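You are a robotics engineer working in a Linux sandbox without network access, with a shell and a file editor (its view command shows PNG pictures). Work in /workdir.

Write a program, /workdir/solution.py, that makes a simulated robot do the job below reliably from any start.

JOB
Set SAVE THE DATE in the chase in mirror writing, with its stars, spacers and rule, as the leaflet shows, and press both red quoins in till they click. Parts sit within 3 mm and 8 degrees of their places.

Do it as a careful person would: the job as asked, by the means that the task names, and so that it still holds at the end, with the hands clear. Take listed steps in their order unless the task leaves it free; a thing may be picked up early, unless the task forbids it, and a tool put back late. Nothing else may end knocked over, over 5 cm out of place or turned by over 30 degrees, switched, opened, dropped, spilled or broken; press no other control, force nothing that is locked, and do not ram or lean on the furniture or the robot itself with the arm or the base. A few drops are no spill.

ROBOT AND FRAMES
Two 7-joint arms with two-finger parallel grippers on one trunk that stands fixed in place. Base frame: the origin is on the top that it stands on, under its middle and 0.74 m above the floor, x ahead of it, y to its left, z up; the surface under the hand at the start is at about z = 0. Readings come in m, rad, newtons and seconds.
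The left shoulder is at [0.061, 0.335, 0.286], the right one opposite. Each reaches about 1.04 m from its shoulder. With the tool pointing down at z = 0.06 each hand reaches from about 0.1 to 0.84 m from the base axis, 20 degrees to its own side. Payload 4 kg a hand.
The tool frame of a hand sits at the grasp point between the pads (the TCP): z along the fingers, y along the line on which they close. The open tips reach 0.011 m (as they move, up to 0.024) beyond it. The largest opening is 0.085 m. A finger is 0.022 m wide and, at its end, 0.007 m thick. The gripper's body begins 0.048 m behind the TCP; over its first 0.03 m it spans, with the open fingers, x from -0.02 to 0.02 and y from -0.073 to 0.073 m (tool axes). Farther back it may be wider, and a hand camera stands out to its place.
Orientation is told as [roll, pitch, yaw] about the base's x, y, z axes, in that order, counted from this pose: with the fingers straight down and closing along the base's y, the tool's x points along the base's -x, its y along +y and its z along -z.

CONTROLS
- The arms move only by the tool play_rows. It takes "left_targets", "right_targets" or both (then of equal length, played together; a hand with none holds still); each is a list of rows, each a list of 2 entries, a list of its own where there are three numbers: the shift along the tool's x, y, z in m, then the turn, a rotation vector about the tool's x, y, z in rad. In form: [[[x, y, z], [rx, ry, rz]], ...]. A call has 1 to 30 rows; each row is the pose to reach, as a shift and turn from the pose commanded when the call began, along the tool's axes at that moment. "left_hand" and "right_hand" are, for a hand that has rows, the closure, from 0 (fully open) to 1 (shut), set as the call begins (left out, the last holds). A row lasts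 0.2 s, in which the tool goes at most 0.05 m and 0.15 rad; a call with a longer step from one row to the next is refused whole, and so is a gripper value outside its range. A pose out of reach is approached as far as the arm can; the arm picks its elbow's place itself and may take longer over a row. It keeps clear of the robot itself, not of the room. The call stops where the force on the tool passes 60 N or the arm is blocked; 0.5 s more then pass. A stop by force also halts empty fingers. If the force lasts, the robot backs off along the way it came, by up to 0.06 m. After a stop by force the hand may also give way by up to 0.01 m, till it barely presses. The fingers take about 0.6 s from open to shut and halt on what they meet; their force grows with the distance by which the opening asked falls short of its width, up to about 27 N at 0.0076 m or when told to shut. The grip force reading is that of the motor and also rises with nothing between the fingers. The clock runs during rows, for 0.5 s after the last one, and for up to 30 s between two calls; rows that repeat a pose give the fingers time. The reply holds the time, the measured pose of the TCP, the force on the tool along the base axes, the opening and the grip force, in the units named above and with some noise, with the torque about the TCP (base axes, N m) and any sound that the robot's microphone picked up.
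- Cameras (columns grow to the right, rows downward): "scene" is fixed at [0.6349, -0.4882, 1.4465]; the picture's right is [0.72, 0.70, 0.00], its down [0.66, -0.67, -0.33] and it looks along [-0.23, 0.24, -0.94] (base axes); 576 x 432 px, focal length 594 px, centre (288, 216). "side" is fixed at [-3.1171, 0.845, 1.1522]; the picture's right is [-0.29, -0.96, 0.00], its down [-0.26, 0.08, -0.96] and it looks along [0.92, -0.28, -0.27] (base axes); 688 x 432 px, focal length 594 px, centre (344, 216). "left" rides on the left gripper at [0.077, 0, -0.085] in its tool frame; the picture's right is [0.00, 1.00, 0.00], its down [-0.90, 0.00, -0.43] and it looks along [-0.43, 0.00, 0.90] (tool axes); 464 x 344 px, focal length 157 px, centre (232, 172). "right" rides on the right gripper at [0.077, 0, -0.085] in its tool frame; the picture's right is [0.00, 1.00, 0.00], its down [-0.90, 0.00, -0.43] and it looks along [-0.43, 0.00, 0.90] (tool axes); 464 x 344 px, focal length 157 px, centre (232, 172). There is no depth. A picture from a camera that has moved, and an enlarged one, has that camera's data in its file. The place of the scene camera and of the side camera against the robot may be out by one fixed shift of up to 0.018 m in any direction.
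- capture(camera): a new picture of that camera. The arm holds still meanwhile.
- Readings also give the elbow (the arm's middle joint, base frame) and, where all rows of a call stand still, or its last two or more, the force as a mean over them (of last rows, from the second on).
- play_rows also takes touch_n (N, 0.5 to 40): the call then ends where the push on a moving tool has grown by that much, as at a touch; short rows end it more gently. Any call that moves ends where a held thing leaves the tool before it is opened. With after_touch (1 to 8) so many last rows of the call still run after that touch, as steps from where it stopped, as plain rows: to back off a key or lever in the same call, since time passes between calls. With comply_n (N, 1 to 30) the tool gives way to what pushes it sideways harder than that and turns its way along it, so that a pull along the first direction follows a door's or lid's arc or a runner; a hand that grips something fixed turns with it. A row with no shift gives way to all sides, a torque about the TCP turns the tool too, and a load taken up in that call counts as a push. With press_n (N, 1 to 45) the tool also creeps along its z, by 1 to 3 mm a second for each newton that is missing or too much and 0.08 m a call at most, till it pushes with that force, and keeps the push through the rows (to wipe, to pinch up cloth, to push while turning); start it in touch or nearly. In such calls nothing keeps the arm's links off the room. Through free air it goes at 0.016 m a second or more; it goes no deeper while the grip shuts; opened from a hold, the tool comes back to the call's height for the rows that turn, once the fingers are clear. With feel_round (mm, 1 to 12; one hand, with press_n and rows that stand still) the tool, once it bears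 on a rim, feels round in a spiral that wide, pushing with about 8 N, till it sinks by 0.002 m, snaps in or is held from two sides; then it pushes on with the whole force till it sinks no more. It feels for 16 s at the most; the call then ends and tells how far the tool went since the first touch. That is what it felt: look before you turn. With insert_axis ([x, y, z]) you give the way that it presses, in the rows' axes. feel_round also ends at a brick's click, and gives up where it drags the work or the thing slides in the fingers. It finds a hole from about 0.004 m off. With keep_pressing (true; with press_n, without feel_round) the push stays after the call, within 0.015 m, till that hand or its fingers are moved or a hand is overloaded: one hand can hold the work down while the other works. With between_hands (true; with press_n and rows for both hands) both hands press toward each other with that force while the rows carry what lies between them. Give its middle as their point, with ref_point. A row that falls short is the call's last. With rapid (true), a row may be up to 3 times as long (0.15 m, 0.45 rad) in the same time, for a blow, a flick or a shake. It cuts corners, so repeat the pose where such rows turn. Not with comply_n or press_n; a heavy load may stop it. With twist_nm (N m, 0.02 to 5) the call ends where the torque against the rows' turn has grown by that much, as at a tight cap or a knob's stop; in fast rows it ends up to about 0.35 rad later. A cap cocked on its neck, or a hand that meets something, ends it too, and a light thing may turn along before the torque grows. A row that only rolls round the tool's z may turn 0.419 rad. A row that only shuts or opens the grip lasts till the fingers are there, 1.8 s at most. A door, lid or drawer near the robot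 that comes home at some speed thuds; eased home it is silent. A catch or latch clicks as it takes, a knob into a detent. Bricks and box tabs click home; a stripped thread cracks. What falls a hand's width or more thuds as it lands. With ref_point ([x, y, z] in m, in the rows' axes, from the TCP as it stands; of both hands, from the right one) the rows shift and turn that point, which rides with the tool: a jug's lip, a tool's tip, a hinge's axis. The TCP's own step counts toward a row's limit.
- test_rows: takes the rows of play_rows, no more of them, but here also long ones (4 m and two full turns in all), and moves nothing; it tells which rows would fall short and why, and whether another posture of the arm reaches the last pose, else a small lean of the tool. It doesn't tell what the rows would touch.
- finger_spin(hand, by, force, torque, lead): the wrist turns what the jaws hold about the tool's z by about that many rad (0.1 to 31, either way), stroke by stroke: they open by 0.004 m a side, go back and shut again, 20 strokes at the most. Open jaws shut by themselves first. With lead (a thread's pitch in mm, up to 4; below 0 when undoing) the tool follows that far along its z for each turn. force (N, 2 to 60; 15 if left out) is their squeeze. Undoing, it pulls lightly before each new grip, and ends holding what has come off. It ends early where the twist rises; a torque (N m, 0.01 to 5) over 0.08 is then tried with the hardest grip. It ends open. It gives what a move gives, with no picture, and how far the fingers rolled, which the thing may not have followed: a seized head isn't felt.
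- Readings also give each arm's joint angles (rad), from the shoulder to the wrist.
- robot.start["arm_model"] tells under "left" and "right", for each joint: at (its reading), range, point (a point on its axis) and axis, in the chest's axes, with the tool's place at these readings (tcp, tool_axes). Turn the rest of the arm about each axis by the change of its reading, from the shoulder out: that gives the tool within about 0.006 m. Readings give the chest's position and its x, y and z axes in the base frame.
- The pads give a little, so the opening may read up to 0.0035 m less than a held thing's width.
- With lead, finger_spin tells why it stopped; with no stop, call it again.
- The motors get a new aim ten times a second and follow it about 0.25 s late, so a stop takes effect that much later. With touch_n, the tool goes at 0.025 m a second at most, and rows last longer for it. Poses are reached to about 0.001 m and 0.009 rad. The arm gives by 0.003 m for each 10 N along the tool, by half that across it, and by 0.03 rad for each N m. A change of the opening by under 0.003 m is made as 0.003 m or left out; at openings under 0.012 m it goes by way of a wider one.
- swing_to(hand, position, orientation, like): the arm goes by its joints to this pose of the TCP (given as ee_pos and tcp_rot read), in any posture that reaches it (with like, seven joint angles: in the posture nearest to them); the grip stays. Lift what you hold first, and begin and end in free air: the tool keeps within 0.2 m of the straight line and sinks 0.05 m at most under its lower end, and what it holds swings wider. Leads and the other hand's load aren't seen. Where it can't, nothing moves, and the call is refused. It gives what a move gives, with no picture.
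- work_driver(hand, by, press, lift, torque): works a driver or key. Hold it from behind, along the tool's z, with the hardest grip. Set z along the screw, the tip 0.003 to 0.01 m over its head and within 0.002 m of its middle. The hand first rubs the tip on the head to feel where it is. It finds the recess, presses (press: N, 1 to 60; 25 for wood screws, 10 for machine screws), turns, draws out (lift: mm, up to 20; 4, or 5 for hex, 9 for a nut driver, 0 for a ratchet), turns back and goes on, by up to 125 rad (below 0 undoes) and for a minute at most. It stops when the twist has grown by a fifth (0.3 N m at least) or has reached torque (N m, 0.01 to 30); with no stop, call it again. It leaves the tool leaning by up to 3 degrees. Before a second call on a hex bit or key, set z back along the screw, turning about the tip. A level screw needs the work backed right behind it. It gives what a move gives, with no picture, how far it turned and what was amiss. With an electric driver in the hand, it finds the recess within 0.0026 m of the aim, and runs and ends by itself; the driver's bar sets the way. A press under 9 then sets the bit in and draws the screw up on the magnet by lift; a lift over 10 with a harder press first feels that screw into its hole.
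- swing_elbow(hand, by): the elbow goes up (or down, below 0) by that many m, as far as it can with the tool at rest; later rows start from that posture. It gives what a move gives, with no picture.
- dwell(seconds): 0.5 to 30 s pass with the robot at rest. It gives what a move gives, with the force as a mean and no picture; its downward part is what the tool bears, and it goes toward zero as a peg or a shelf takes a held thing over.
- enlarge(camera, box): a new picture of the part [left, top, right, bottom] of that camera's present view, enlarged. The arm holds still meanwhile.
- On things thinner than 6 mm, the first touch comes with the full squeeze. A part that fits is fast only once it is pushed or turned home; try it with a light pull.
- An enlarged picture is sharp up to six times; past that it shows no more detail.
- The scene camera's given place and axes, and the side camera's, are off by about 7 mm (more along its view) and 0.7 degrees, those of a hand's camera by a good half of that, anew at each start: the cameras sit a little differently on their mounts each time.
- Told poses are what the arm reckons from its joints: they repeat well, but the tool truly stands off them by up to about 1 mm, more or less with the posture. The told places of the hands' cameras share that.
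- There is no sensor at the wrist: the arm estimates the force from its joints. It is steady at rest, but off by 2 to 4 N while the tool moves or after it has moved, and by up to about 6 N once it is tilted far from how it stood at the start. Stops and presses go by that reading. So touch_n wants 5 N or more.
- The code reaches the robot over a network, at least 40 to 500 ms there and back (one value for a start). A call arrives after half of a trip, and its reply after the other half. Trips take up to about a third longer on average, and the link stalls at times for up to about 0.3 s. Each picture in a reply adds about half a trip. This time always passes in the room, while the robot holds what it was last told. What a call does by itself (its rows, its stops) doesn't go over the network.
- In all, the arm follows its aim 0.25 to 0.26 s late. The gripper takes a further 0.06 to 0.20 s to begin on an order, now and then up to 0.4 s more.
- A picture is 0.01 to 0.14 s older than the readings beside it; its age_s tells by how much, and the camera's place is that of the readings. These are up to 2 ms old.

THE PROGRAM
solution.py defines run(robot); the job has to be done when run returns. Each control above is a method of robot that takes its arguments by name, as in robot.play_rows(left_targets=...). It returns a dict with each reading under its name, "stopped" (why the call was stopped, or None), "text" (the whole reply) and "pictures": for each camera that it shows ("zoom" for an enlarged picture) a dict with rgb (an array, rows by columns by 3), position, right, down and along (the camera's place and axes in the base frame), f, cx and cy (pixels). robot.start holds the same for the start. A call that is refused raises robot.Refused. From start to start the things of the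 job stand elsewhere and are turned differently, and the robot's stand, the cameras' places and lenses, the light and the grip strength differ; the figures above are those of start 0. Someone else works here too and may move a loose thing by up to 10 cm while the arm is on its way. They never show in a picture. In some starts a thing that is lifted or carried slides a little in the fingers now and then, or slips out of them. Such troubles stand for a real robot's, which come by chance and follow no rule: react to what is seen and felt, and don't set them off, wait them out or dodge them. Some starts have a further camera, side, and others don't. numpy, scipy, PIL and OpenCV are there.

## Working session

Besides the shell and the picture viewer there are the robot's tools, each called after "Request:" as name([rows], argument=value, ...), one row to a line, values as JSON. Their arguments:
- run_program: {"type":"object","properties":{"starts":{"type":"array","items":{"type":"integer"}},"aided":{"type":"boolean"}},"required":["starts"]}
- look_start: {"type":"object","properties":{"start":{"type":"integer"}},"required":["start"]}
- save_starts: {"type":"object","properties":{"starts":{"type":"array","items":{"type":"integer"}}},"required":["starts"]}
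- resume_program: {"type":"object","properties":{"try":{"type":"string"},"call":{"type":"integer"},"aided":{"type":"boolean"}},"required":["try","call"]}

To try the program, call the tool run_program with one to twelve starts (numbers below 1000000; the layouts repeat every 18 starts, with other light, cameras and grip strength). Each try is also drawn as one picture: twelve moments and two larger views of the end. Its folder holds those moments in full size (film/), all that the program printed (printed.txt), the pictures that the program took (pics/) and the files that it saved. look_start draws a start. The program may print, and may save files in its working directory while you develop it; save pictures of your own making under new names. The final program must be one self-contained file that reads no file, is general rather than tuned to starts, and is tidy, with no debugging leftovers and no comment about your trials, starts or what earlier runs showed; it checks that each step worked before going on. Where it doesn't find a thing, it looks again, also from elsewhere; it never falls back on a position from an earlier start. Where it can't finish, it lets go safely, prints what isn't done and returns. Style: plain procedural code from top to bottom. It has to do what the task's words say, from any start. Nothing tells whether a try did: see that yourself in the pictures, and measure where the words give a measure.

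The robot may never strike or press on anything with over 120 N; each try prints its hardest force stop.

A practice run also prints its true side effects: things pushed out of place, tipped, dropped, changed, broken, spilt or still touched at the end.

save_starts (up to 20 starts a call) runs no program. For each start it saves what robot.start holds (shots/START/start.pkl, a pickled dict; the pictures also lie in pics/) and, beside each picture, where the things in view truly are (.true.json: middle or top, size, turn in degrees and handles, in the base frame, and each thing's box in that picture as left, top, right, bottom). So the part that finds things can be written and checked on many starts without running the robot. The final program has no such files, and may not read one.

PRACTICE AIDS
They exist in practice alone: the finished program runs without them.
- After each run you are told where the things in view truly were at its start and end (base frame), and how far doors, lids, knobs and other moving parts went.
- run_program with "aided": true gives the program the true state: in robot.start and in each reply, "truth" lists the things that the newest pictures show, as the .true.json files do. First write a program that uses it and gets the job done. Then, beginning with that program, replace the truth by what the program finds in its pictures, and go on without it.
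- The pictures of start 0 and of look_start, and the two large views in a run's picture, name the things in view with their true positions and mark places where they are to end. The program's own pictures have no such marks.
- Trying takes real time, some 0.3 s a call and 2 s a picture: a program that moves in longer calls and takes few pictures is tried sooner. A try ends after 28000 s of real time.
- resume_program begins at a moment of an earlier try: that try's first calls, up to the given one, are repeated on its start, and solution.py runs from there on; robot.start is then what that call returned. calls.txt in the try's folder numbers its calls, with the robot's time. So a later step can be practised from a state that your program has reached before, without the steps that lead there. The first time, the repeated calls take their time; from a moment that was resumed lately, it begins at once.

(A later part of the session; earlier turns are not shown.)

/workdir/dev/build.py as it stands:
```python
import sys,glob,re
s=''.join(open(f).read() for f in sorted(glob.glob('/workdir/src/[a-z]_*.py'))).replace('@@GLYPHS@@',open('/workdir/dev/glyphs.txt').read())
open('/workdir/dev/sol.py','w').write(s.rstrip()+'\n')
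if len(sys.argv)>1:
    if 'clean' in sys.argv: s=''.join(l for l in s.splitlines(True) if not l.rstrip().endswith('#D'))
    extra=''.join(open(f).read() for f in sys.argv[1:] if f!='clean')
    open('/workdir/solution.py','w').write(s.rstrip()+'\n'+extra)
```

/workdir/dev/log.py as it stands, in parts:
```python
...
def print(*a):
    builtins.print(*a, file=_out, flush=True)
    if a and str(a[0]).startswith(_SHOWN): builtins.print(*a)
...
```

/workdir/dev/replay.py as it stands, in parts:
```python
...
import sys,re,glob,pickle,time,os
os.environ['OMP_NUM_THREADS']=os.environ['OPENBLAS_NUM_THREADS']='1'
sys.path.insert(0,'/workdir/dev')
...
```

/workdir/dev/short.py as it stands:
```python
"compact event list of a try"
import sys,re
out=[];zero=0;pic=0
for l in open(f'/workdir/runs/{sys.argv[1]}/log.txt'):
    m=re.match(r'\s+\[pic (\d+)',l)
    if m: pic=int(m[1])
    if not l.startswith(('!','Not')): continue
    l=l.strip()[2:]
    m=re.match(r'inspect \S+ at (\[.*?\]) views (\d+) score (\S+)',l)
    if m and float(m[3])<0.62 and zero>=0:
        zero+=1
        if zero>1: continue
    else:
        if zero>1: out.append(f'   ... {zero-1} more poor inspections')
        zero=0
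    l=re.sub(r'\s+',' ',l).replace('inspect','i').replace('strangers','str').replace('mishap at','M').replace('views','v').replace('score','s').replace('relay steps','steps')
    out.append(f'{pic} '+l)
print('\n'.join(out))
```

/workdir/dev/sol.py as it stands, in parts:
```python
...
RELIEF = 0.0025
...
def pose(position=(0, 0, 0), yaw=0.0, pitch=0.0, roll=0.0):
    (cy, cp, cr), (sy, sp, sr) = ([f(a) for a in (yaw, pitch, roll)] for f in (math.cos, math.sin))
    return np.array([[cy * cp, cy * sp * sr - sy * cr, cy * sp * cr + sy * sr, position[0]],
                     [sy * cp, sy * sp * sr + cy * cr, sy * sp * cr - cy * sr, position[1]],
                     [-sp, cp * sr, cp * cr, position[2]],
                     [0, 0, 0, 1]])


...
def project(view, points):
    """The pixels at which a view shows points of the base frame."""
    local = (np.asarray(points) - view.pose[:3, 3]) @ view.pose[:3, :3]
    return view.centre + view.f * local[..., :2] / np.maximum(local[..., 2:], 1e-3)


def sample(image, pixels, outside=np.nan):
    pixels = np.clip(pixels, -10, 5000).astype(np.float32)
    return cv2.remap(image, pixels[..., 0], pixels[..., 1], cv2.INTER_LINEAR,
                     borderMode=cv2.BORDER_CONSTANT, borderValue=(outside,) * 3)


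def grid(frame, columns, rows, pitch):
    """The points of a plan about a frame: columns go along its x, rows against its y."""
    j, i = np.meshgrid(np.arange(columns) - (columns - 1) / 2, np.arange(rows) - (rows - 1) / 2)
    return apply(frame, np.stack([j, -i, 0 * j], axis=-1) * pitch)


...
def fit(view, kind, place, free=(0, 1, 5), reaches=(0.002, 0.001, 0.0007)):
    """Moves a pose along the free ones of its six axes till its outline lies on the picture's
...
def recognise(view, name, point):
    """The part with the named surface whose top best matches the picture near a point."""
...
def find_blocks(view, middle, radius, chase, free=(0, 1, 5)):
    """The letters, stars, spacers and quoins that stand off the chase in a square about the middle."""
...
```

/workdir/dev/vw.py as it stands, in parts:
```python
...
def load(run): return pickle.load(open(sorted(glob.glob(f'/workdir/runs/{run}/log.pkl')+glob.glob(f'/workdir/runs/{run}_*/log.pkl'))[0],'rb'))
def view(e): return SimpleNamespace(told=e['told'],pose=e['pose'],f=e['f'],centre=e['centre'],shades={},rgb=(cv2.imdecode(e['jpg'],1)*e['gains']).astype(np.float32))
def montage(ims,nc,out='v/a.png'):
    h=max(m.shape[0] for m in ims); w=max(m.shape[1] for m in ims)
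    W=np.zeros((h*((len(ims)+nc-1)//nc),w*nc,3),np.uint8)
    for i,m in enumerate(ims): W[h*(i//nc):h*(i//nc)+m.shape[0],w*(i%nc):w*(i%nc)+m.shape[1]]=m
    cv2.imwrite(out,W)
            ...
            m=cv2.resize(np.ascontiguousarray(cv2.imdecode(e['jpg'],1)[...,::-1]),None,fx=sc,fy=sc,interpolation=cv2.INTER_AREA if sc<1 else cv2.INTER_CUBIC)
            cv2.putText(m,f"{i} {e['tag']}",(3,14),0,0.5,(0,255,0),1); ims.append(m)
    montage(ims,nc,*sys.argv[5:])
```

```bash
cd /workdir; grep -E "^(calibrated|chase|loose)" runs/022_start45/log.txt; python3 dev/short.py 022_start45 | cut -c1-190 | head -30; grep -n "^H:" -A8 runs/022_start45/log.txt | head -30
```

```text
calibrated left [-3.73 -2.72  5.37  4.91  3.9   0.62] median 0.077 sights 54 spots 11
calibrated right [ 4.28 -3.53  7.87  2.85  0.5   9.69] median 0.087 sights 43 spots 10
chase [ 0.274  -0.0281  0.018 ] 81.15293128102658 trays [array([0.385, 0.25 , 0.   ]), array([ 0.28 , -0.324,  0.   ])] {'left': (0.35, 0.45, 0.48), 'right': (0.35, -0.45, 0.48)}
loose quoin(0.448,0.161,-91) N(0.382,0.162,-89) spacer(0.383,0.220,-92) spacer(0.318,0.222,-97) A(0.319,0.280,-84) A(0.385,0.278,-97) E(0.451,0.277,-90) V(0.449,0.219,-94) E(0.316,0.164,-97) O(0.320,0.338,-86) star(0.386,0.336,-86) T(0.309,-0.222,102) quoin(0.226,-0.373,-69) E(0.350,-0.326,-70) S(0.267,-0.295,-69) T(0.246,-0.427,-63) R(0.329,-0.272,-61) T(0.288,-0.349,-75) H(0.308,-0.404,-69) spacer(0.185,-0.264,-60) star(0.247,-0.241,-60) rule(0.466,0.036,-122)
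15 M 81.7: the S is not where it was
20 i S at [ 0.198 -0.3 ] v 5 s 1.17 pos [ 0.198 -0.3 0.026] up [ 0. -0.02 1. ] str [[0.198, -0.3, 0.026]]
29 DROPPED V at 186.2
34 i V at [0.349 0.127] v 5 s 1.17 pos [0.35 0.127 0.032] up [-0. -0.02 1. ] str [[0.349, 0.127, 0.021]]
34 V: left cost 0.45 pick [-0.02 -0. ] twist -0.9 clock 200.3 steps 0 to [0.44 0.22 0.005] lean -0.00 twist 0.1
34 M 219.7: the V has slipped out of the fingers
39 i V at [0.413 0.189] v 5 s 1.20 pos [0.413 0.189 0.026] up [ 0.04 -0.02 1. ] str [[0.413, 0.189, 0.026]]
44 M 275.2: the E has slipped out of the fingers
49 i E at [0.455 0.278] v 5 s 1.21 pos [0.455 0.278 0.026] up [0.02 0. 1. ] str [[0.455, 0.278, 0.026]]
50 DROPPED E at 315.0
55 i E at [0.246 0.017] v 5 s 1.13 pos [0.238 0.025 0.052] up [ 0. -0. 1.] str []
55 E: right cost 0.72 pick [ 0. -0.] twist -1.0 clock 328.9 steps 0 to [ 0.42 -0.12 0. ] lean -0.00 twist 1.4
60 i E at [ 0.42 -0.119] v 5 s 1.12 pos [ 0.42 -0.119 0.021] up [-0. 0. 1.] str [[0.42, -0.119, 0.021]]
63 chase doubted [[-0.001, -0.0007, 0.0], [0.0, 0.0, -0.0117]]
79 i H at [0.385 0.25 ] v 5 s 0.44 pos [0.326 0.281 0.038] up [0.03 0.41 0.91] str []
   ... 27 more poor inspections
213 STUCK no H is to be found
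250 DROPPED rule at 1417.8
255 i rule at [ 0.31 -0.015] v 5 s 0.78 pos [ 0.271 -0.025 0.027] up [ 0.08 0.99 -0.14] str []
255 rule: right cost 18.72 pick [-0.54 0.17] twist 0.7 clock 1434.0 steps 1 to [0.14 0.12 0. ] lean 1.10 twist 1.7
255 M 1460.7: the rule has slipped out of the fingers
260 i rule at [ 0.27 -0.025] v 5 s 0.79 pos [ 0.293 -0.025 0.023] up [-0. -1. 0.01] str []
260 rule: right cost 38.76 pick [-0.47 0.01] twist 0.6 clock 1476.2 steps 1 to [ 0.46 -0.14 0. ] lean 1.10 twist -1.8
260 M 1491.2: the fingers met something above the rule
265 i rule at [ 0.293 -0.025] v 5 s 0.80 pos [ 0.294 -0.026 0.023] up [-0.01 -1. -0. ] str []
265 rule: left cost 42.40 pick [-0.46 -0. ] twist 2.6 clock 1506.5 steps 1 to [ 0.46 -0.12 0. ] lean 1.10 twist 1.1
265 M 1535.1: the fingers met something above the rule
270 i rule at [ 0.294 -0.026] v 5 s 0.77 pos [ 0.294 -0.025 0.021] up [ 0. -1. -0.02] str []
270 rule: right cost 47.52 pick [-0.47 -0.02] twist 0.6 clock 1551.5 steps 1 to [ 0.42 -0.1 0. ] lean 1.10 twist -1.8
270 M 1578.4: the fingers met something above the rule
```

```bash
cd /workdir && python3 dev/build.py; cat > dev/t13.py <<'E'
import sys,pickle,glob,os
os.environ['OMP_NUM_THREADS']='1'
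sys.path.insert(0,'/workdir/dev')
from sol import *
import vw
run=sys.argv[1]; p=np.array([float(sys.argv[2]),float(sys.argv[3]),0.025]); lo,hi=int(sys.argv[4]),int(sys.argv[5])
L=vw.load(run); ims=[]
for i,e in list(enumerate(L))[lo:hi]:
    v=vw.view(e); uv=project(v,p)
    if not(0<uv[0]<464 and 0<uv[1]<344) or e['chase'] is None: continue
    bs=[b for b in find_blocks(v,p,0.03,e['chase']) if math.dist(b.pose[:2,3],p[:2])<0.02]
    k,pl,like=recognise(v,'gold',p+[0,0,RELIEF])
    print(i,e['tag'],e['h'],np.round(uv),[(b.kind,round(b.score,2),np.round(b.pose[:3,3],3)) for b in bs],'|',k,round(like,2),round(fit(v,k,pl)[1],2))
    m=sample(v.rgb,project(v,grid(pose(p),200,200,0.0004)),0)[...,::-1].clip(0,255).astype(np.uint8).copy()
    cv2.putText(m,f"{i} {e['tag']}",(3,14),0,0.5,(0,255,0),1); ims.append(m)
vw.montage(ims[:28],7)
E
python3 dev/t13.py 022_start45 0.308 -0.403 0 130
```

```text
9 calibrate right [291. 306.] [('H', np.float64(1.49), array([ 0.305, -0.408,  0.025]))] | H 0.94 0.55
10 calibrate right [387. 267.] [('H', np.float64(1.36), array([ 0.303, -0.403,  0.025]))] | H 0.89 0.45
11 calibrate right [367. 149.] [('H', np.float64(1.4), array([ 0.309, -0.404,  0.025]))] | H 0.9 0.46
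12 calibrate right [375. 150.] [('H', np.float64(1.39), array([ 0.307, -0.398,  0.025]))] | H 0.91 0.47
13 calibrate right [389.  20.] [] | T 0.75 0.29
14 calibrate right [177.  79.] [('H', np.float64(1.41), array([ 0.315, -0.404,  0.025]))] | T 0.76 0.36
16 look_from right [174.  12.] [('E', np.float64(1.39), array([ 0.308, -0.402,  0.026]))] | E 0.82 0.55
20 look_from right [420.  90.] [('H', np.float64(1.83), array([ 0.308, -0.404,  0.025]))] | H 0.97 0.86
63 locate_chase right [270. 247.] [] | A 0.07 0.0
80 look_from right [312. 265.] [('H', np.float64(1.79), array([ 0.308, -0.404,  0.026]))] | H 0.95 0.83
81 look_from right [220. 209.] [('H', np.float64(1.86), array([ 0.308, -0.403,  0.025]))] | H 0.92 0.9
82 look_from right [248. 202.] [('H', np.float64(1.82), array([ 0.308, -0.404,  0.025]))] | H 0.95 0.85
83 look_from right [249. 207.] [('H', np.float64(1.82), array([ 0.308, -0.404,  0.025]))] | H 0.94 0.87
84 look_from right [223. 216.] [('H', np.float64(1.76), array([ 0.308, -0.403,  0.025]))] | H 0.94 0.79
```

View /workdir/v/a.png

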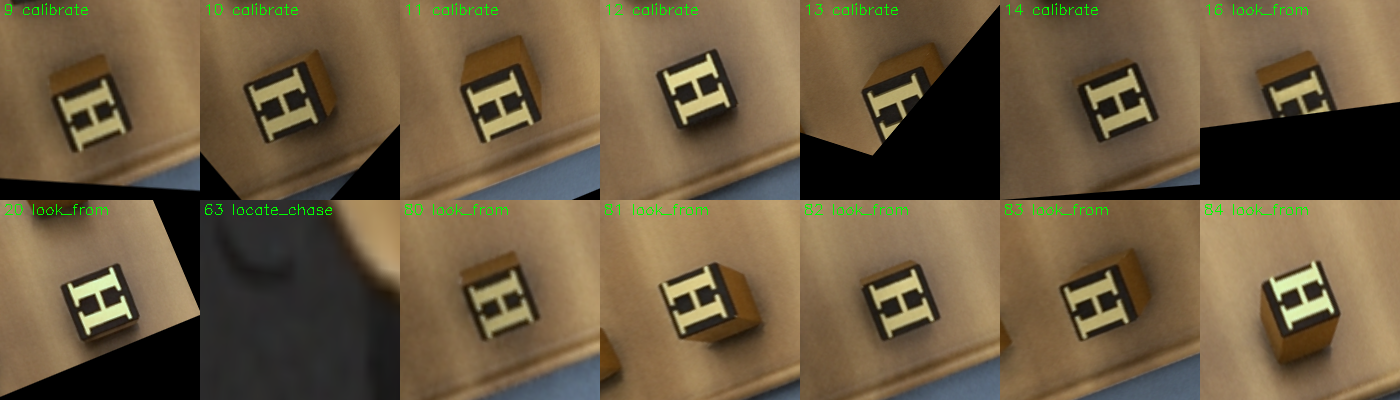

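```bash
cd /workdir && for s in 44 46; do echo == $s; python3 dev/short.py 022_start$s | sed -n '/DROPPED rule/,/STUCK/p' | sed -E 's/ clock [0-9.]+//; s/i rule at \[[^]]*\] v/i v/; s/the fingers met something above the rule/MET/' | cut -c1-150 | head -64; done
```

```text
== 44
130 DROPPED rule at 1031.2
135 i v 5 s 0.94 pos [0.313 0.042 0.052] up [0. 0. 1.] str []
135 rule: right cost 1.20 pick [-0. 0.] twist 1.1 steps 0 to [ 0.46 -0.32 0. ] lean -0.00 twist -0.0
139 i v 4 s 1.13 pos [ 0.461 -0.32 0.021] up [-0. 0. 1.] str [[0.461, -0.32, 0.02]]
140 DROPPED rule at 1135.2
145 i v 5 s 0.87 pos [ 0.302 -0.03 0.021] up [-0. 1. -0.02] str []
145 rule: right cost 27.27 pick [-0. -0.02] twist 0.7 steps 2 to [ 0.46 -0.32 0. ] lean -0.00 twist -1.5
149 i v 4 s 0.89 pos [ 0.449 -0.322 0.004] up [-0. 1. 0.05] str [[0.454, -0.321, 0.02]]
149 rule: right cost 29.36 pick [ 0. -0.05] twist 1.6 steps 2 to [ 0.48 -0.36 0. ] lean -0.00 twist -0.7
153 i v 4 s 0.93 pos [ 0.474 -0.367 0.004] up [0. 1. 0.04] str [[0.48, -0.36, 0.02]]
153 rule: right cost 35.27 pick [0. 0.04] twist -0.7 steps 2 to [ 0.48 -0.4 0. ] lean -0.00 twist -0.6
157 i v 4 s 0.90 pos [ 0.489 -0.392 0.004] up [0. 1. 0.08] str [[0.48, -0.399, 0.02]]
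157 rule: left cost 43.25 pick [ 0.97 -0.14] twist 0.2 steps 1 to [ 0.12 -0.08 0. ] lean -0.60 twist 1.0
162 i v 5 s 0.90 pos [ 0.116 -0.09 0.06 ] up [ 1. -0. 0.01] str []
162 rule: right cost 21.42 pick [-0.01 0. ] twist -0.1 steps 1 to [ 0.3 -0.5 0. ] lean -0.00 twist -1.7
167 i v 5 s 0.90 pos [ 0.305 -0.496 0.059] up [-1. -0. -0.] str []
167 rule: right cost 6.55 pick [-0.47 0. ] twist 1.4 steps 0 to [0.06 0.14 0. ] lean 1.10 twist 1.6
172 i v 5 s 0.95 pos [0.06 0.139 0.021] up [0. 0. 1.] str [[0.061, 0.14, 0.02]]
173 DROPPED rule at 1582.6
178 i v 5 s 0.96 pos [0.067 0.136 0.021] up [ 0. -0.01 1. ] str [[0.067, 0.136, 0.02]]
179 DROPPED rule at 1648.8
184 i v 5 s 0.84 pos [0.26 0.028 0.021] up [ 0.01 -1. -0.01] str []
184 rule: left cost 38.48 pick [-0.48 -0.01] twist -0.3 steps 1 to [ 0.46 -0.32 0. ] lean 1.10 twist 0.6
184 M 1695.6: MET
188 i v 4 s 0.69 pos [0.272 0.056 0.022] up [-0.02 -1. 0. ] str [[0.335, 0.158, 0.02]]
192 i v 4 s 0.81 pos [0.279 0.033 0.028] up [-0. -0.95 0.31] str [[0.335, 0.158, 0.02]]
192 rule: right cost 43.23 pick [0.99 0.59] twist 1.4 steps 1 to [ 0.36 -0.48 0. ] lean -0.50 twist 1.7
192 M 1759.1: stopped in row 8 (right hand): the arm was blocked (upper arm on something outside); the commanded pose is now the measured one
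197 i v 5 s 0.82 pos [0.26 0.028 0.022] up [ 0. -1. -0.] str []
197 rule: left cost 44.56 pick [-0.47 -0. ] twist -0.3 steps 1 to [ 0.48 -0.34 0. ] lean 1.10 twist 0.5
197 M 1808.4: MET
201 i v 4 s 0.57 pos [0.301 0.169 0.01 ] up [-0. -1. -0.] str [[0.337, 0.158, 0.02]]
206 i v 5 s 0.82 pos [0.259 0.028 0.021] up [-0.01 1. -0.03] str []
206 rule: left cost 50.76 pick [-0.48 -0.03] twist -0.3 steps 1 to [ 0.46 -0.34 0. ] lean 1.10 twist 0.5
206 M 1868.5: MET
210 i v 4 s 0.69 pos [0.272 0.056 0.022] up [0.01 1. 0.01] str [[0.337, 0.158, 0.02]]
214 i v 4 s 0.80 pos [0.279 0.034 0.028] up [-0. -0.94 0.33] str [[0.337, 0.158, 0.02]]
214 rule: left cost 50.28 pick [-0.44 -0.38] twist -0.1 steps 1 to [ 0.12 -0.04 0. ] lean 1.10 twist -2.2
214 M 1921.2: MET
219 i v 5 s 0.81 pos [0.259 0.028 0.022] up [-0. -1. 0.01] str []
219 rule: right cost 54.42 pick [-0.47 -0.01] twist 0.8 steps 1 to [0.1 0.12 0. ] lean 1.10 twist 1.8
219 M 1976.5: MET
224 i v 5 s 0.85 pos [0.26 0.028 0.022] up [ 0. -1. 0.02] str []
224 rule: right cost 55.00 pick [-0.47 0.02] twist -2.3 steps 1 to [0.12 0.04 0. ] lean 1.10 twist 2.1
224 M 2018.9: MET
229 i v 5 s 0.83 pos [0.259 0.028 0.021] up [-0.01 1. -0.01] str []
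229 rule: left cost 60.03 pick [-0.48 -0.01] twist -0.3 steps 1 to [ 0.46 -0.34 0. ] lean 1.10 twist 0.4
229 M 2075.1: MET
233 i v 4 s 0.67 pos [0.271 0.055 0.022] up [0. 1. 0.01] str [[0.337, 0.158, 0.02]]
237 i v 4 s 0.83 pos [0.278 0.033 0.028] up [ 0. -0.95 0.31] str [[0.337, 0.158, 0.02]]
237 rule: right cost 60.26 pick [0.99 0.6 ] twist 1.4 steps 1 to [ 0.38 -0.48 0. ] lean -0.50 twist 2.0
237 M 2138.1: stopped in row 7 (right hand): the arm was blocked (upper arm on something outside); the commanded pose is now the measured one
242 i v 5 s 0.82 pos [0.259 0.028 0.022] up [ 0. -1. -0.01] str []
242 rule: right cost 63.73 pick [-0.47 -0.01] twist -2.3 steps 1 to [0.12 0.04 0. ] lean 1.10 twist 1.9
242 M 2181.9: MET
247 i v 5 s 0.83 pos [0.259 0.028 0.022] up [-0.01 1. -0.03] str []
247 rule: right cost 67.31 pick [-0.46 0.03] twist 0.8 steps 1 to [0.1 0.12 0. ] lean 1.10 twist 1.8
247 M 2223.9: MET
252 i v 5 s 0.83 pos [0.259 0.027 0.022] up [ 0. 1. -0.01] str []
252 rule: left cost 68.99 pick [-0.47 -0.01] twist -0.3 steps 1 to [ 0.46 -0.32 0. ] lean 1.10 twist 0.7
252 M 2280.2: MET
256 i v 4 s 0.56 pos [0.296 0.172 0.003] up [ 0.01 0.91 -0.42] str [[0.335, 0.158, 0.02]]
260 i v 4 s 0.79 pos [0.258 0.028 0.022] up [0.01 1. 0.04] str []
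264 i v 4 s 0.79 pos [0.258 0.028 0.022] up [-0. -1. 0.] str []
== 46
117 DROPPED rule at 862.6
122 i v 5 s 1.06 pos [ 0.47 -0.026 0.021] up [ 0. -0. 1.] str [[0.47, -0.026, 0.02]]
123 DROPPED rule at 904.7
128 i v 5 s 0.89 pos [ 0.418 -0.027 0.003] up [-0. 1. -0.02] str [[0.42, -0.025, 0.02]]
128 rule: left cost 37.50 pick [-0.47 -0.02] twist -0.6 steps 1 to [ 0.48 -0.2 0. ] lean 1.10 twist 0.8
128 M 937.6: MET
133 i v 5 s 0.89 pos [ 0.418 -0.028 0.004] up [-0. 1. -0.04] str []
133 rule: right cost 40.26 pick [-0.47 -0.04] twist -2.1 steps 1 to [ 0.48 -0.2 0. ] lean 1.10 twist -1.6
133 M 980.8: MET
138 i v 5 s 0.89 pos [ 0.416 -0.028 0.003] up [ 0. -1. -0.02] str [[0.424, -0.025, 0.02]]
138 rule: left cost 46.61 pick [-0.47 -0.02] twist -0.6 steps 1 to [ 0.5 -0.28 0. ] lean 1.10 twist 0.7
138 M 1023.2: MET
143 i v 5 s 0.88 pos [ 0.418 -0.027 0.004] up [ 0. -1. -0.03] str []
143 rule: right cost 44.65 pick [-0.47 -0.03] twist -2.1 steps 1 to [ 0.48 -0.2 0. ] lean 1.10 twist -1.8
143 M 1068.2: MET
148 i v 5 s 0.90 pos [ 0.416 -0.027 0.003] up [-0. -1. -0.05] str [[0.427, -0.024, 0.02]]
148 rule: left cost 53.90 pick [-0.47 -0.05] twist -0.6 steps 1 to [ 0.52 -0.3 0. ] lean 1.10 twist 0.5
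148 M 1118.0: MET
153 i v 5 s 0.87 pos [ 0.418 -0.027 0.003] up [-0.01 1. -0.05] str []
153 rule: right cost 51.36 pick [-0.48 -0.05] twist -2.1 steps 1 to [ 0.48 -0.2 0. ] lean 1.10 twist -1.7
153 M 1173.7: MET
158 i v 5 s 0.87 pos [ 0.416 -0.027 0.003] up [ 0. -1. -0.05] str [[0.426, -0.024, 0.02]]
158 rule: right cost 59.41 pick [-0.37 0.05] twist 1.0 steps 1 to [0.18 0.1 0. ] lean 1.20 twist 1.5
158 M 1212.6: MET
163 i v 5 s 0.89 pos [ 0.416 -0.028 0.003] up [-0. 1. -0.03] str [[0.43, -0.023, 0.02]]
163 rule: left cost 62.00 pick [-0.37 0.03] twist 2.5 steps 1 to [ 0.18 -0.08 0. ] lean 1.20 twist -1.9
163 M 1265.8: MET
168 i v 5 s 0.88 pos [ 0.418 -0.027 0.003] up [ 0. -1. -0.03] str []
168 rule: left cost 58.28 pick [-0.47 -0.03] twist -0.6 steps 1 to [ 0.48 -0.22 0. ] lean 1.10 twist 0.9
168 M 1312.3: MET
173 i v 5 s 0.87 pos [ 0.418 -0.027 0.003] up [ 0. 1. -0.06] str []
173 rule: right cost 63.94 pick [-0.47 -0.07] twist -2.1 steps 1 to [0.18 0.1 0. ] lean 1.10 twist 1.7
173 M 1368.4: MET
178 i v 5 s 0.88 pos [ 0.416 -0.027 0.004] up [ 0. 1. -0.04] str [[0.425, -0.025, 0.02]]
178 rule: right cost 67.59 pick [-0.37 0.04] twist 1.0 steps 1 to [0.18 0.1 0. ] lean 1.20 twist 1.6
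178 M 1413.4: MET
183 i v 5 s 0.89 pos [ 0.416 -0.027 0.003] up [ 0. 1. -0.03] str [[0.427, -0.024, 0.02]]
183 rule: right cost 70.81 pick [-0.57 0.04] twist 1.0 steps 1 to [0.18 0.1 0. ] lean 1.00 twist 1.6
183 M 1460.1: MET
188 i v 5 s 0.90 pos [ 0.416 -0.028 0.002] up [-0. -1. -0.04] str [[0.425, -0.024, 0.02]]
188 rule: left cost 73.93 pick [-0.37 0.04] twist 2.5 steps 1 to [ 0.48 -0.2 0. ] lean 1.20 twist 0.9
188 M 1516.1: MET
193 i v 5 s 0.90 pos [ 0.418 -0.028 0.003] up [ 0. -1. -0.03] str []
193 rule: left cost 71.94 pick [-0.47 -0.04] twist -0.6 steps 1 to [ 0.48 -0.2 0. ] lean 1.10 twist 0.9
193 M 1562.7: MET
198 i v 5 s 0.87 pos [ 0.418 -0.027 0.003] up [-0. -1. -0.03] str []
198 rule: right cost 73.43 pick [-0.47 -0.03] twist -2.1 steps 1 to [0.18 0.1 0. ] lean 1.10 twist 1.8
198 M 1620.2: MET
203 i v 5 s 0.89 pos [ 0.417 -0.027 0.003] up [-0.01 1. -0.06] str [[0.428, -0.024, 0.02]]
203 rule: left cost 78.23 pick [-0.56 0.07] twist 2.4 steps 1 to [ 0.48 -0.2 0. ] lean 1.00 twist 1.0
203 M 1675.1: MET
208 i v 5 s 0.91 pos [ 0.419 -0.027 0.004] up [-0. 1. -0.02] str [[0.431, -0.023, 0.02]]
208 rule: right cost 63.89 pick [0.2 0.02] twist 1.0 steps 2 to [ 0.48 -0.2 0. ] lean 0.20 twist -0.5
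208 M 1730.0: MET
213 i v 5 s 0.89 pos [ 0.417 -0.027 0.003] up [ 0. 1. -0.04] str [[0.427, -0.024, 0.02]]
213 rule: right cost 82.16 pick [-0. 0.04] twist 1.0 steps 2 to [ 0.48 -0.22 0. ] lean -0.00 twist 1.8
213 M 1776.2: MET
218 i v 5 s 0.89 pos [ 0.418 -0.027 0.003] up [ 0. -1. -0.03] str [[0.428, -0.023, 0.02]]
218 rule: left cost 82.76 pick [-0. -0.03] twist -0.6 steps 2 to [ 0.18 -0.08 0. ] lean -0.00 twist 0.6
218 M 1833.0: MET
223 i v 5 s 0.89 pos [ 0.419 -0.027 0.003] up [ 0. -1. -0.04] str []
223 rule: right cost 78.78 pick [-0.37 0.05] twist 1.0 steps 1 to [0.16 0.12 0. ] lean 1.20 twist 1.7
223 M 1891.3: MET
228 i v 5 s 0.90 pos [ 0.417 -0.027 0.003] up [ 0.01 1. -0.04] str [[0.428, -0.023, 0.02]]
```

```bash
cd /workdir && for s in 48 49; do echo == $s; python3 dev/short.py 022_start$s | sed -n '/DROPPED rule/,/STUCK/p' | sed -E 's/ clock [0-9.]+//; s/i rule at \[[^]]*\] v/i v/; s/the fingers met something above the rule/MET/' | cut -c1-150 | head -32; done; echo == 47;  python3 dev/short.py 022_start47 | sed -n '/DROPPED rule/,/STUCK/p' | sed -E 's/ clock [0-9.]+//; s/i (rule|quoin) at \[[^]]*\] v/i v/; s/the fingers met something above the rule/MET/' | cut -c1-170 | head -56
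```

```text
== 48
107 DROPPED rule at 879.4
112 i v 5 s 0.92 pos [0.453 0.051 0.003] up [ 0. 1. -0.01] str [[0.461, 0.047, 0.02]]
112 rule: left cost 23.58 pick [-0. 0.01] twist 1.8 steps 2 to [0.52 0.2 0. ] lean -0.00 twist -1.0
117 i v 5 s 0.92 pos [0.532 0.204 0.004] up [-0.01 -1. 0.08] str [[0.51, 0.213, 0.02]]
117 rule: left cost 32.82 pick [-0.01 -0.08] twist -1.0 steps 2 to [0.5 0.24 0. ] lean -0.00 twist -0.3
117 M 1028.1: the fingers did not close on the rule
121 i v 4 s 0.94 pos [0.55 0.21 0.005] up [0. 0.99 0.11] str [[0.539, 0.207, 0.02]]
121 rule: left cost 33.36 pick [ 0.1 -0.11] twist -1.0 steps 2 to [0.5 0.26 0. ] lean 0.10 twist -0.0
121 M 1072.2: the fingers did not close on the rule
125 i v 4 s 0.90 pos [0.548 0.209 0.004] up [ 0.01 1. -0. ] str [[0.565, 0.213, 0.02]]
125 rule: left cost 19.84 pick [-0.48 0. ] twist 2.0 steps 1 to [ 0.46 -0.12 0. ] lean 1.10 twist 1.0
130 i v 5 s 0.73 pos [ 0.458 -0.11 0.059] up [1. 0. 0.] str []
134 i v 4 s 0.82 pos [ 0.459 -0.111 0.059] up [-1. -0. 0.] str []
134 rule: right cost 3.42 pick [ 1.07 -0. ] twist -1.9 steps 0 to [ 0.46 -0.16 0. ] lean -0.50 twist 1.1
139 i v 5 s 1.01 pos [ 0.459 -0.159 0.02 ] up [ 0. -0.02 1. ] str [[0.46, -0.159, 0.02]]
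140 DROPPED rule at 1253.3
145 i v 5 s 1.03 pos [ 0.414 -0.097 0.021] up [ 0. -0.01 1. ] str [[0.414, -0.097, 0.02]]
146 DROPPED rule at 1294.5
151 i v 5 s 0.79 pos [ 0.396 -0.046 0.004] up [0. 1. 0.] str []
151 rule: right cost 59.79 pick [-0.37 -0. ] twist 0.8 steps 1 to [0.52 0.2 0. ] lean 1.20 twist -0.8
151 M 1333.0: MET
156 i v 5 s 0.80 pos [ 0.396 -0.046 0.004] up [-0.01 1. -0. ] str []
156 rule: left cost 64.04 pick [-0.38 -0. ] twist -0.8 steps 1 to [ 0.46 -0.16 0. ] lean 1.20 twist 0.8
156 M 1390.3: MET
161 i v 5 s 0.85 pos [ 0.397 -0.044 0.004] up [ 0. 1. -0.05] str []
161 rule: left cost 64.48 pick [-0.37 0.05] twist 2.2 steps 1 to [0.5 0.2 0. ] lean 1.20 twist 1.8
161 M 1426.9: MET
166 i v 5 s 0.83 pos [ 0.397 -0.044 0.004] up [ 0. 1. -0.02] str []
166 rule: right cost 62.09 pick [-0.37 -0.03] twist -2.4 steps 1 to [ 0.46 -0.12 0. ] lean 1.20 twist -1.6
166 M 1476.1: MET
171 i v 5 s 0.77 pos [ 0.396 -0.046 0.004] up [ 0. -1. 0.02] str []
171 rule: right cost 67.86 pick [-0.37 -0.02] twist 0.8 steps 1 to [0.52 0.3 0. ] lean 1.20 twist -0.6
== 49
111 DROPPED rule at 727.8
115 i v 4 s 0.94 pos [ 0.448 -0.002 0.003] up [-0.01 1. 0.01] str [[0.458, 0.001, 0.02]]
115 rule: right cost 18.28 pick [-0.36 -0.01] twist 0.8 steps 1 to [0.52 0.28 0. ] lean 1.20 twist -0.8
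119 i v 4 s 0.82 pos [0.52 0.269 0.059] up [-1. -0. 0.] str []
119 rule: left cost 8.10 pick [ 1.07 -0. ] twist 1.9 steps 0 to [0.5 0.34 0. ] lean -0.50 twist 1.7
119 M 817.2: MET
123 i v 4 s 0.81 pos [0.52 0.269 0.059] up [ 1. 0. -0.] str []
123 rule: right cost 10.65 pick [ 1.07 -0. ] twist 0.8 steps 0 to [0.18 0.08 0. ] lean -0.50 twist -1.1
123 M 863.1: the arm falls short
127 i v 4 s 0.79 pos [0.52 0.269 0.059] up [-1. -0. -0.] str []
127 rule: left cost 11.75 pick [ 0.2 -0. ] twist 0.3 steps 1 to [0.5 0.38 0. ] lean 0.20 twist -0.2
131 i v 4 s 0.87 pos [0.5 0.371 0.059] up [-1. 0. 0.] str []
131 rule: left cost 5.17 pick [1.07 0. ] twist 1.4 steps 0 to [0.48 0.44 0. ] lean -0.50 twist -1.7
136 i v 5 s 1.04 pos [0.479 0.438 0.02 ] up [0. 0.01 1. ] str [[0.48, 0.439, 0.02]]
137 DROPPED rule at 1007.5
142 i v 5 s 0.81 pos [ 0.307 -0.008 0.029] up [-0. -0.92 0.39] str []
142 rule: left cost 31.83 pick [0. 0.4] twist -0.9 steps 2 to [0.18 0.08 0. ] lean -0.00 twist 0.5
142 M 1056.4: the fingers did not close on the rule
147 i v 5 s 0.82 pos [ 0.307 -0.009 0.029] up [-0. 0.93 0.37] str []
147 rule: right cost 33.47 pick [ 0. -0.38] twist 0.5 steps 2 to [0.18 0.08 0. ] lean -0.00 twist -1.9
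147 M 1113.3: the fingers did not close on the rule
152 i v 5 s 0.82 pos [ 0.322 -0.012 0.021] up [ 0.01 1. -0.01] str []
152 rule: left cost 48.71 pick [-0.46 -0.01] twist 2.2 steps 1 to [ 0.14 -0.12 0. ] lean 1.10 twist -1.6
152 M 1156.0: MET
157 i v 5 s 0.77 pos [ 0.302 -0.008 0.029] up [0.01 0.93 0.36] str []
157 rule: right cost 39.12 pick [-0.45 -0.4 ] twist 0.6 steps 1 to [0.5 0.26 0. ] lean 1.10 twist -0.7
157 M 1216.2: the arm falls short
162 i v 5 s 0.82 pos [ 0.319 -0.012 0.022] up [ 0.01 1. -0. ] str []
162 rule: right cost 55.05 pick [-0.47 -0. ] twist 0.4 steps 1 to [0.14 0.08 0. ] lean 1.10 twist 1.6
162 M 1258.8: MET
167 i v 5 s 0.84 pos [ 0.319 -0.012 0.022] up [ 0. 1. -0.01] str []
167 rule: left cost 56.48 pick [-0.48 0.01] twist -0.9 steps 1 to [ 0.14 -0.08 0. ] lean 1.10 twist -1.5
== 47
170 DROPPED rule at 1242.3
175 i v 5 s 1.07 pos [ 0.333 -0.004 0.052] up [-0. 0.01 1. ] str []
175 rule: right cost 0.67 pick [-0. -0.01] twist 1.2 steps 0 to [0.18 0.1 0. ] lean -0.00 twist -1.2
180 i v 5 s 1.03 pos [0.18 0.1 0.021] up [ 0. -0.01 1. ] str [[0.179, 0.099, 0.02]]
181 DROPPED rule at 1330.5
186 i v 5 s 1.12 pos [ 0.36 -0.024 0.039] up [ 0. -0.01 1. ] str []
186 rule: right cost 1.46 pick [-0.1 0.01] twist 0.9 steps 0 to [0.18 0.1 0. ] lean -0.10 twist -1.4
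191 i v 5 s 1.06 pos [0.181 0.101 0.021] up [0. 0. 1.] str [[0.18, 0.101, 0.02]]
192 DROPPED rule at 1409.2
197 i v 5 s 1.07 pos [0.183 0.1 0.021] up [-0. 0.01 1. ] str [[0.183, 0.1, 0.02]]
198 DROPPED rule at 1444.1
203 i v 5 s 0.82 pos [0.374 0.029 0.021] up [-0.01 1. -0.01] str [[0.447, 0.128, 0.02]]
207 i v 4 s 0.80 pos [0.373 0.03 0.022] up [-0.01 1. 0.03] str [[0.447, 0.128, 0.02]]
207 rule: right cost 22.27 pick [-0.36 -0.03] twist -1.9 steps 1 to [0.14 0.14 0. ] lean 1.20 twist 1.7
207 M 1518.5: MET
212 i v 5 s 0.83 pos [0.374 0.029 0.022] up [-0.01 1. 0.02] str []
212 rule: right cost 26.27 pick [-0.38 0.02] twist 1.2 steps 1 to [0.16 0.08 0. ] lean 1.20 twist 1.6
217 i v 5 s 0.85 pos [0.156 0.069 0.059] up [-1. 0. 0.] str []
217 rule: left cost 4.94 pick [-0.47 -0. ] twist -0.6 steps 0 to [ 0.14 -0.12 0. ] lean 1.10 twist -2.0
222 i v 5 s 1.13 pos [ 0.14 -0.12 0.021] up [-0. -0.01 1. ] str [[0.141, -0.12, 0.02]]
227 DROPPED quoin at 1702.9
232 i v 5 s 0.93 pos [0.423 0.11 0.02 ] up [0. 0.01 1. ] str [[0.422, 0.11, 0.021]]
233 DROPPED quoin at 1733.7
238 i v 5 s 0.86 pos [0.4 0.049 0.03 ] up [0.05 0. 1. ] str []
238 1759.2 heard: snap
239 DROPPED quoin at 1780.7
244 i v 5 s 0.92 pos [ 0.278 -0.368 0.025] up [0.03 0.02 1. ] str [[0.278, -0.367, 0.026]]
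245 DROPPED quoin at 1811.8
250 i v 5 s 0.95 pos [ 0.318 -0.172 0.008] up [-1. -0.02 -0.02] str []
250 quoin: right cost 8.47 pick [0.02 0.02] twist -1.6 steps 1 to [ 0.28 -0.16 0. ] lean -0.00 twist -1.6
250 M 1839.0: the fingers met something above the quoin
255 i v 5 s 0.94 pos [ 0.318 -0.172 0.008] up [-1. -0. -0.01] str [[0.311, -0.176, 0.021]]
255 quoin: right cost 9.96 pick [-0.48 0. ] twist -0.0 steps 0 to [ 0.4 -0.36 0.005] lean 1.10 twist 0.8
255 M 1871.9: stopped in row 4 (right hand): the arm was blocked (upper arm on something outside); the commanded pose is now the measured one
255 M 1878.0: stopped in row 4 (right hand): the arm was blocked; the commanded pose is now the measured one
255 M 1883.7: stopped in row 4 (right hand): the arm was blocked (upper arm on something outside); the commanded pose is now the measured one
255 M 1889.2: stopped in row 4 (right hand): the arm was blocked; the commanded pose is now the measured one
259 i v 4 s 0.97 pos [ 0.4 -0.5 0.02] up [-0.04 -0.03 1. ] str [[0.4, -0.5, 0.021]]
259 M 1927.2: stopped in row 3 (right hand): the arm was blocked (upper arm on something outside); the commanded pose is now the measured one
259 M 1930.0: stopped in row 2 (right hand): the arm was blocked (upper arm on something outside); the commanded pose is now the measured one
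259 M 1933.2: stopped in row 2 (right hand): the arm was blocked (upper arm on something outside); the commanded pose is now the measured one
259 M 1936.2: stopped in row 2 (right hand): the arm was blocked (upper arm on something outside); the commanded pose is now the measured one
259 M 1939.3: stopped in row 2 (right hand): the arm was blocked (upper arm on something outside); the commanded pose is now the measured one
259 M 1941.3: stopped in row 2 (right hand): the arm was blocked (upper arm on something outside); the commanded pose is now the measured one
259 M 1944.8: stopped in row 2 (right hand): the arm was blocked (upper arm on something outside); the commanded pose is now the measured one
259 M 1946.8: stopped in row 2 (right hand): the arm was blocked (upper arm on something outside); the commanded pose is now the measured one
259 M 1949.6: stopped in row 2 (right hand): the arm was blocked (upper arm on something outside); the commanded pose is now the measured one
259 M 1951.6: stopped in row 2 (right hand): the arm was blocked (upper arm on something outside); the commanded pose is now the measured one
259 M 1954.8: stopped in row 2 (right hand): the arm was blocked (upper arm on something outside); the commanded pose is now the measured one
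259 M 1957.9: stopped in row 2 (right hand): the arm was blocked (upper arm on something outside); the commanded pose is now the measured one
259 M 1959.9: stopped in row 2 (right hand): the arm was blocked (upper arm on something outside); the commanded pose is now the measured one
259 M 1962.8: stopped in row 2 (right hand): the arm was blocked (upper arm on something outside); the commanded pose is now the measured one
259 quoin: right cost 0.34 pick [-0. 0.] twist 0.9 steps 0 to [ 0.46 -0.5 0. ] lean -0.00 twist 0.0
259 M 1966.1: stopped in row 2 (right hand): the arm was blocked (upper arm on something outside); the commanded pose is now the measured one
259 M 1969.0: stopped in row 2 (right hand): the arm was blocked (upper arm on something outside); the commanded pose is now the measured one
259 M 1971.0: stopped in row 2 (right hand): the arm was blocked (upper arm on something outside); the commanded pose is now the measured one
```

```bash
cd /workdir && grep -n -m1 -B14 -A32 "mishap at 1871" runs/022_start47/log.txt | cut -c1-230; grep -E "^(chase)" runs/022_start47/log.txt;  grep -n -m1 -B5 -A3 "mishap at 1759" runs/022_start44/log.txt | cut -c1-230; grep -E "^(chase)" runs/022_start44/log.txt; ls runs/022_start47 runs/022_start47/film; grep -n "187[0-9]\.\|186[0-9]\." runs/022_start47/calls.txt | cut -c1-300 | head
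```

```text
863-   travel right [ 0.201 -0.139  0.12 ] sag 0.002 q [0.611, 0.208, -0.374, 2.409, 0.154, 0.548, -0.356]
864-    [pic 254 look_from]
865-   travel right [ 0.34  -0.288  0.12 ] sag 0.001 q [-0.049, 0.279, -0.227, 2.286, 0.11, 0.588, 0.489]
866-    [pic 255 look_from]
867-! inspect quoin at [ 0.311 -0.176] views 5 score 0.94 pos [ 0.318 -0.172  0.008] up [-1.   -0.   -0.01] strangers [[0.311, -0.176, 0.021]]
868-  check quoin [[198.1, -43.1, -20.9], [-1447.0, 1048.6, 1429.8]]
869-! quoin: right cost 9.96 pick [-0.48  0.  ] twist -0.0 clock 1852.4 relay steps 0 to [ 0.4   -0.36   0.005] lean 1.10 twist 0.8
870-   travel right [ 0.332 -0.164  0.087] sag 0.003 q [0.428, 0.618, -0.171, 1.901, 0.101, 0.983, -0.126]
871-  gripped 0.0252 for 0.0254 err [[0.0, 0.2, 0.1], [-0.1, -1.5, -3.8]]
872-   travel right [ 0.382 -0.375  0.087] sag 0.019 q [-0.974, 0.504, -0.696, 2.402, 0.086, 0.157, 0.969]
873-  1871.9 the right upper arm leant on something, up to 104 N
874-  1871.9 hardest press of base, trunk or arm so far: 76 N
875-  1871.9 stops so far: 1
876-  1871.9 stopped in row 4 (right hand): the arm was blocked (upper arm on something outside); the commanded pose is now the measured one
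877:! mishap at 1871.9: stopped in row 4 (right hand): the arm was blocked (upper arm on something outside); the commanded pose is now the measured one
878-  1872.9 the right upper arm leant on something, up to 20 N
879-  1872.9 hardest press of base, trunk or arm so far: 76 N
880-  1872.9 stops so far: 1
881-  1874.1 hardest press of base, trunk or arm so far: 76 N
882-  1874.1 stops so far: 1
883-  1876.7 hardest press of base, trunk or arm so far: 76 N
884-  1876.7 stops so far: 1
885-   travel right [ 0.297 -0.579  0.087] sag 0.013 q [-1.552, 0.49, -0.623, 2.358, 0.009, 0.176, 0.956]
886-  1878.0 the right upper arm leant on something, up to 41 N
887-  1878.0 hardest press of base, trunk or arm so far: 76 N
888-  1878.0 stops so far: 2
889-  1878.0 stopped in row 4 (right hand): the arm was blocked; the commanded pose is now the measured one
890-! mishap at 1878.0: stopped in row 4 (right hand): the arm was blocked; the commanded pose is now the measured one
891-  1879.1 the right upper arm leant on something, up to 6 N
892-  1879.1 hardest press of base, trunk or arm so far: 76 N
893-  1879.1 stops so far: 2
894-  1880.5 the right upper arm leant on something, up to 7 N
895-  1880.5 hardest press of base, trunk or arm so far: 76 N
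896-  1880.5 stops so far: 2
897-  1882.4 hardest press of base, trunk or arm so far: 76 N
898-  1882.4 stops so far: 2
899-   travel right [ 0.417 -0.561  0.087] sag 0.010 q [-1.087, 0.545, -0.454, 2.162, -0.023, 0.222, 0.773]
900-  1883.7 the right upper arm leant on something, up to 76 N
901-  1883.7 hardest press of base, trunk or arm so far: 76 N
902-  1883.7 stops so far: 3
903-  1883.7 stopped in row 4 (right hand): the arm was blocked (upper arm on something outside); the commanded pose is now the measured one
904-! mishap at 1883.7: stopped in row 4 (right hand): the arm was blocked (upper arm on something outside); the commanded pose is now the measured one
905-  1885.2 the right upper arm leant on something, up to 43 N
906-  1885.2 hardest press of base, trunk or arm so far: 76 N
907-  1885.2 stops so far: 3
908-  1886.4 the right upper arm leant on something, up to 35 N
909-  1886.4 hardest press of base, trunk or arm so far: 76 N
chase [ 0.3761 -0.0395  0.018 ] -77.64261664867254 trays [array([0.391, 0.261, 0.   ]), array([ 0.333, -0.326,  0.   ])] {'left': (0.35, 0.4, 0.48), 'right': (0.35, -0.45, 0.48)}
1063-   travel right [ 0.278 -0.024  0.167] sag 0.001 q [0.613, 0.372, -0.061, 1.981, -0.428, 0.888, 1.99]
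1064-  1759.1 the right upper arm leant on something, up to 48 N
1065-  1759.1 hardest press of base, trunk or arm so far: 31 N
1066-  1759.1 stops so far: 3
1067-  1759.1 stopped in row 8 (right hand): the arm was blocked (upper arm on something outside); the commanded pose is now the measured one
1068:! mishap at 1759.1: stopped in row 8 (right hand): the arm was blocked (upper arm on something outside); the commanded pose is now the measured one
1069-  1760.3 the right upper arm leant on something, up to 17 N
1070-  1760.3 hardest press of base, trunk or arm so far: 31 N
1071-  1760.3 stops so far: 3
chase [0.2838 0.0016 0.018 ] -81.25625360124478 trays [array([0.274, 0.301, 0.   ]), array([ 0.258, -0.279,  0.   ])] {'left': (0.35, 0.45, 0.48), 'right': (0.35, -0.45, 0.48)}
runs/022_start47:
calls.txt
film
film.png
log.pkl
log.txt
pics
printed.txt
solution.py

runs/022_start47/film:
00_0s.png
01_55s.png
02_107s.png
03_175s.png
04_277s.png
05_429s.png
06_700s.png
07_862s.png
08_1067s.png
09_1323s.png
10_1631s.png
11_1994s.png
1044:1044 1860.6 s play_rows
1045:1045 1861.8 s play_rows
1046:1046 1864.0 s play_rows
1047:1047 1865.4 s play_rows
1048:1048 1867.0 s play_rows
1049:1049 1868.0 s play_rows
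1050:1050 1870.7 s play_rows
1051:1051 1871.9 s play_rows
1052:1052 1872.9 s play_rows
1053:1053 1874.1 s play_rows
```

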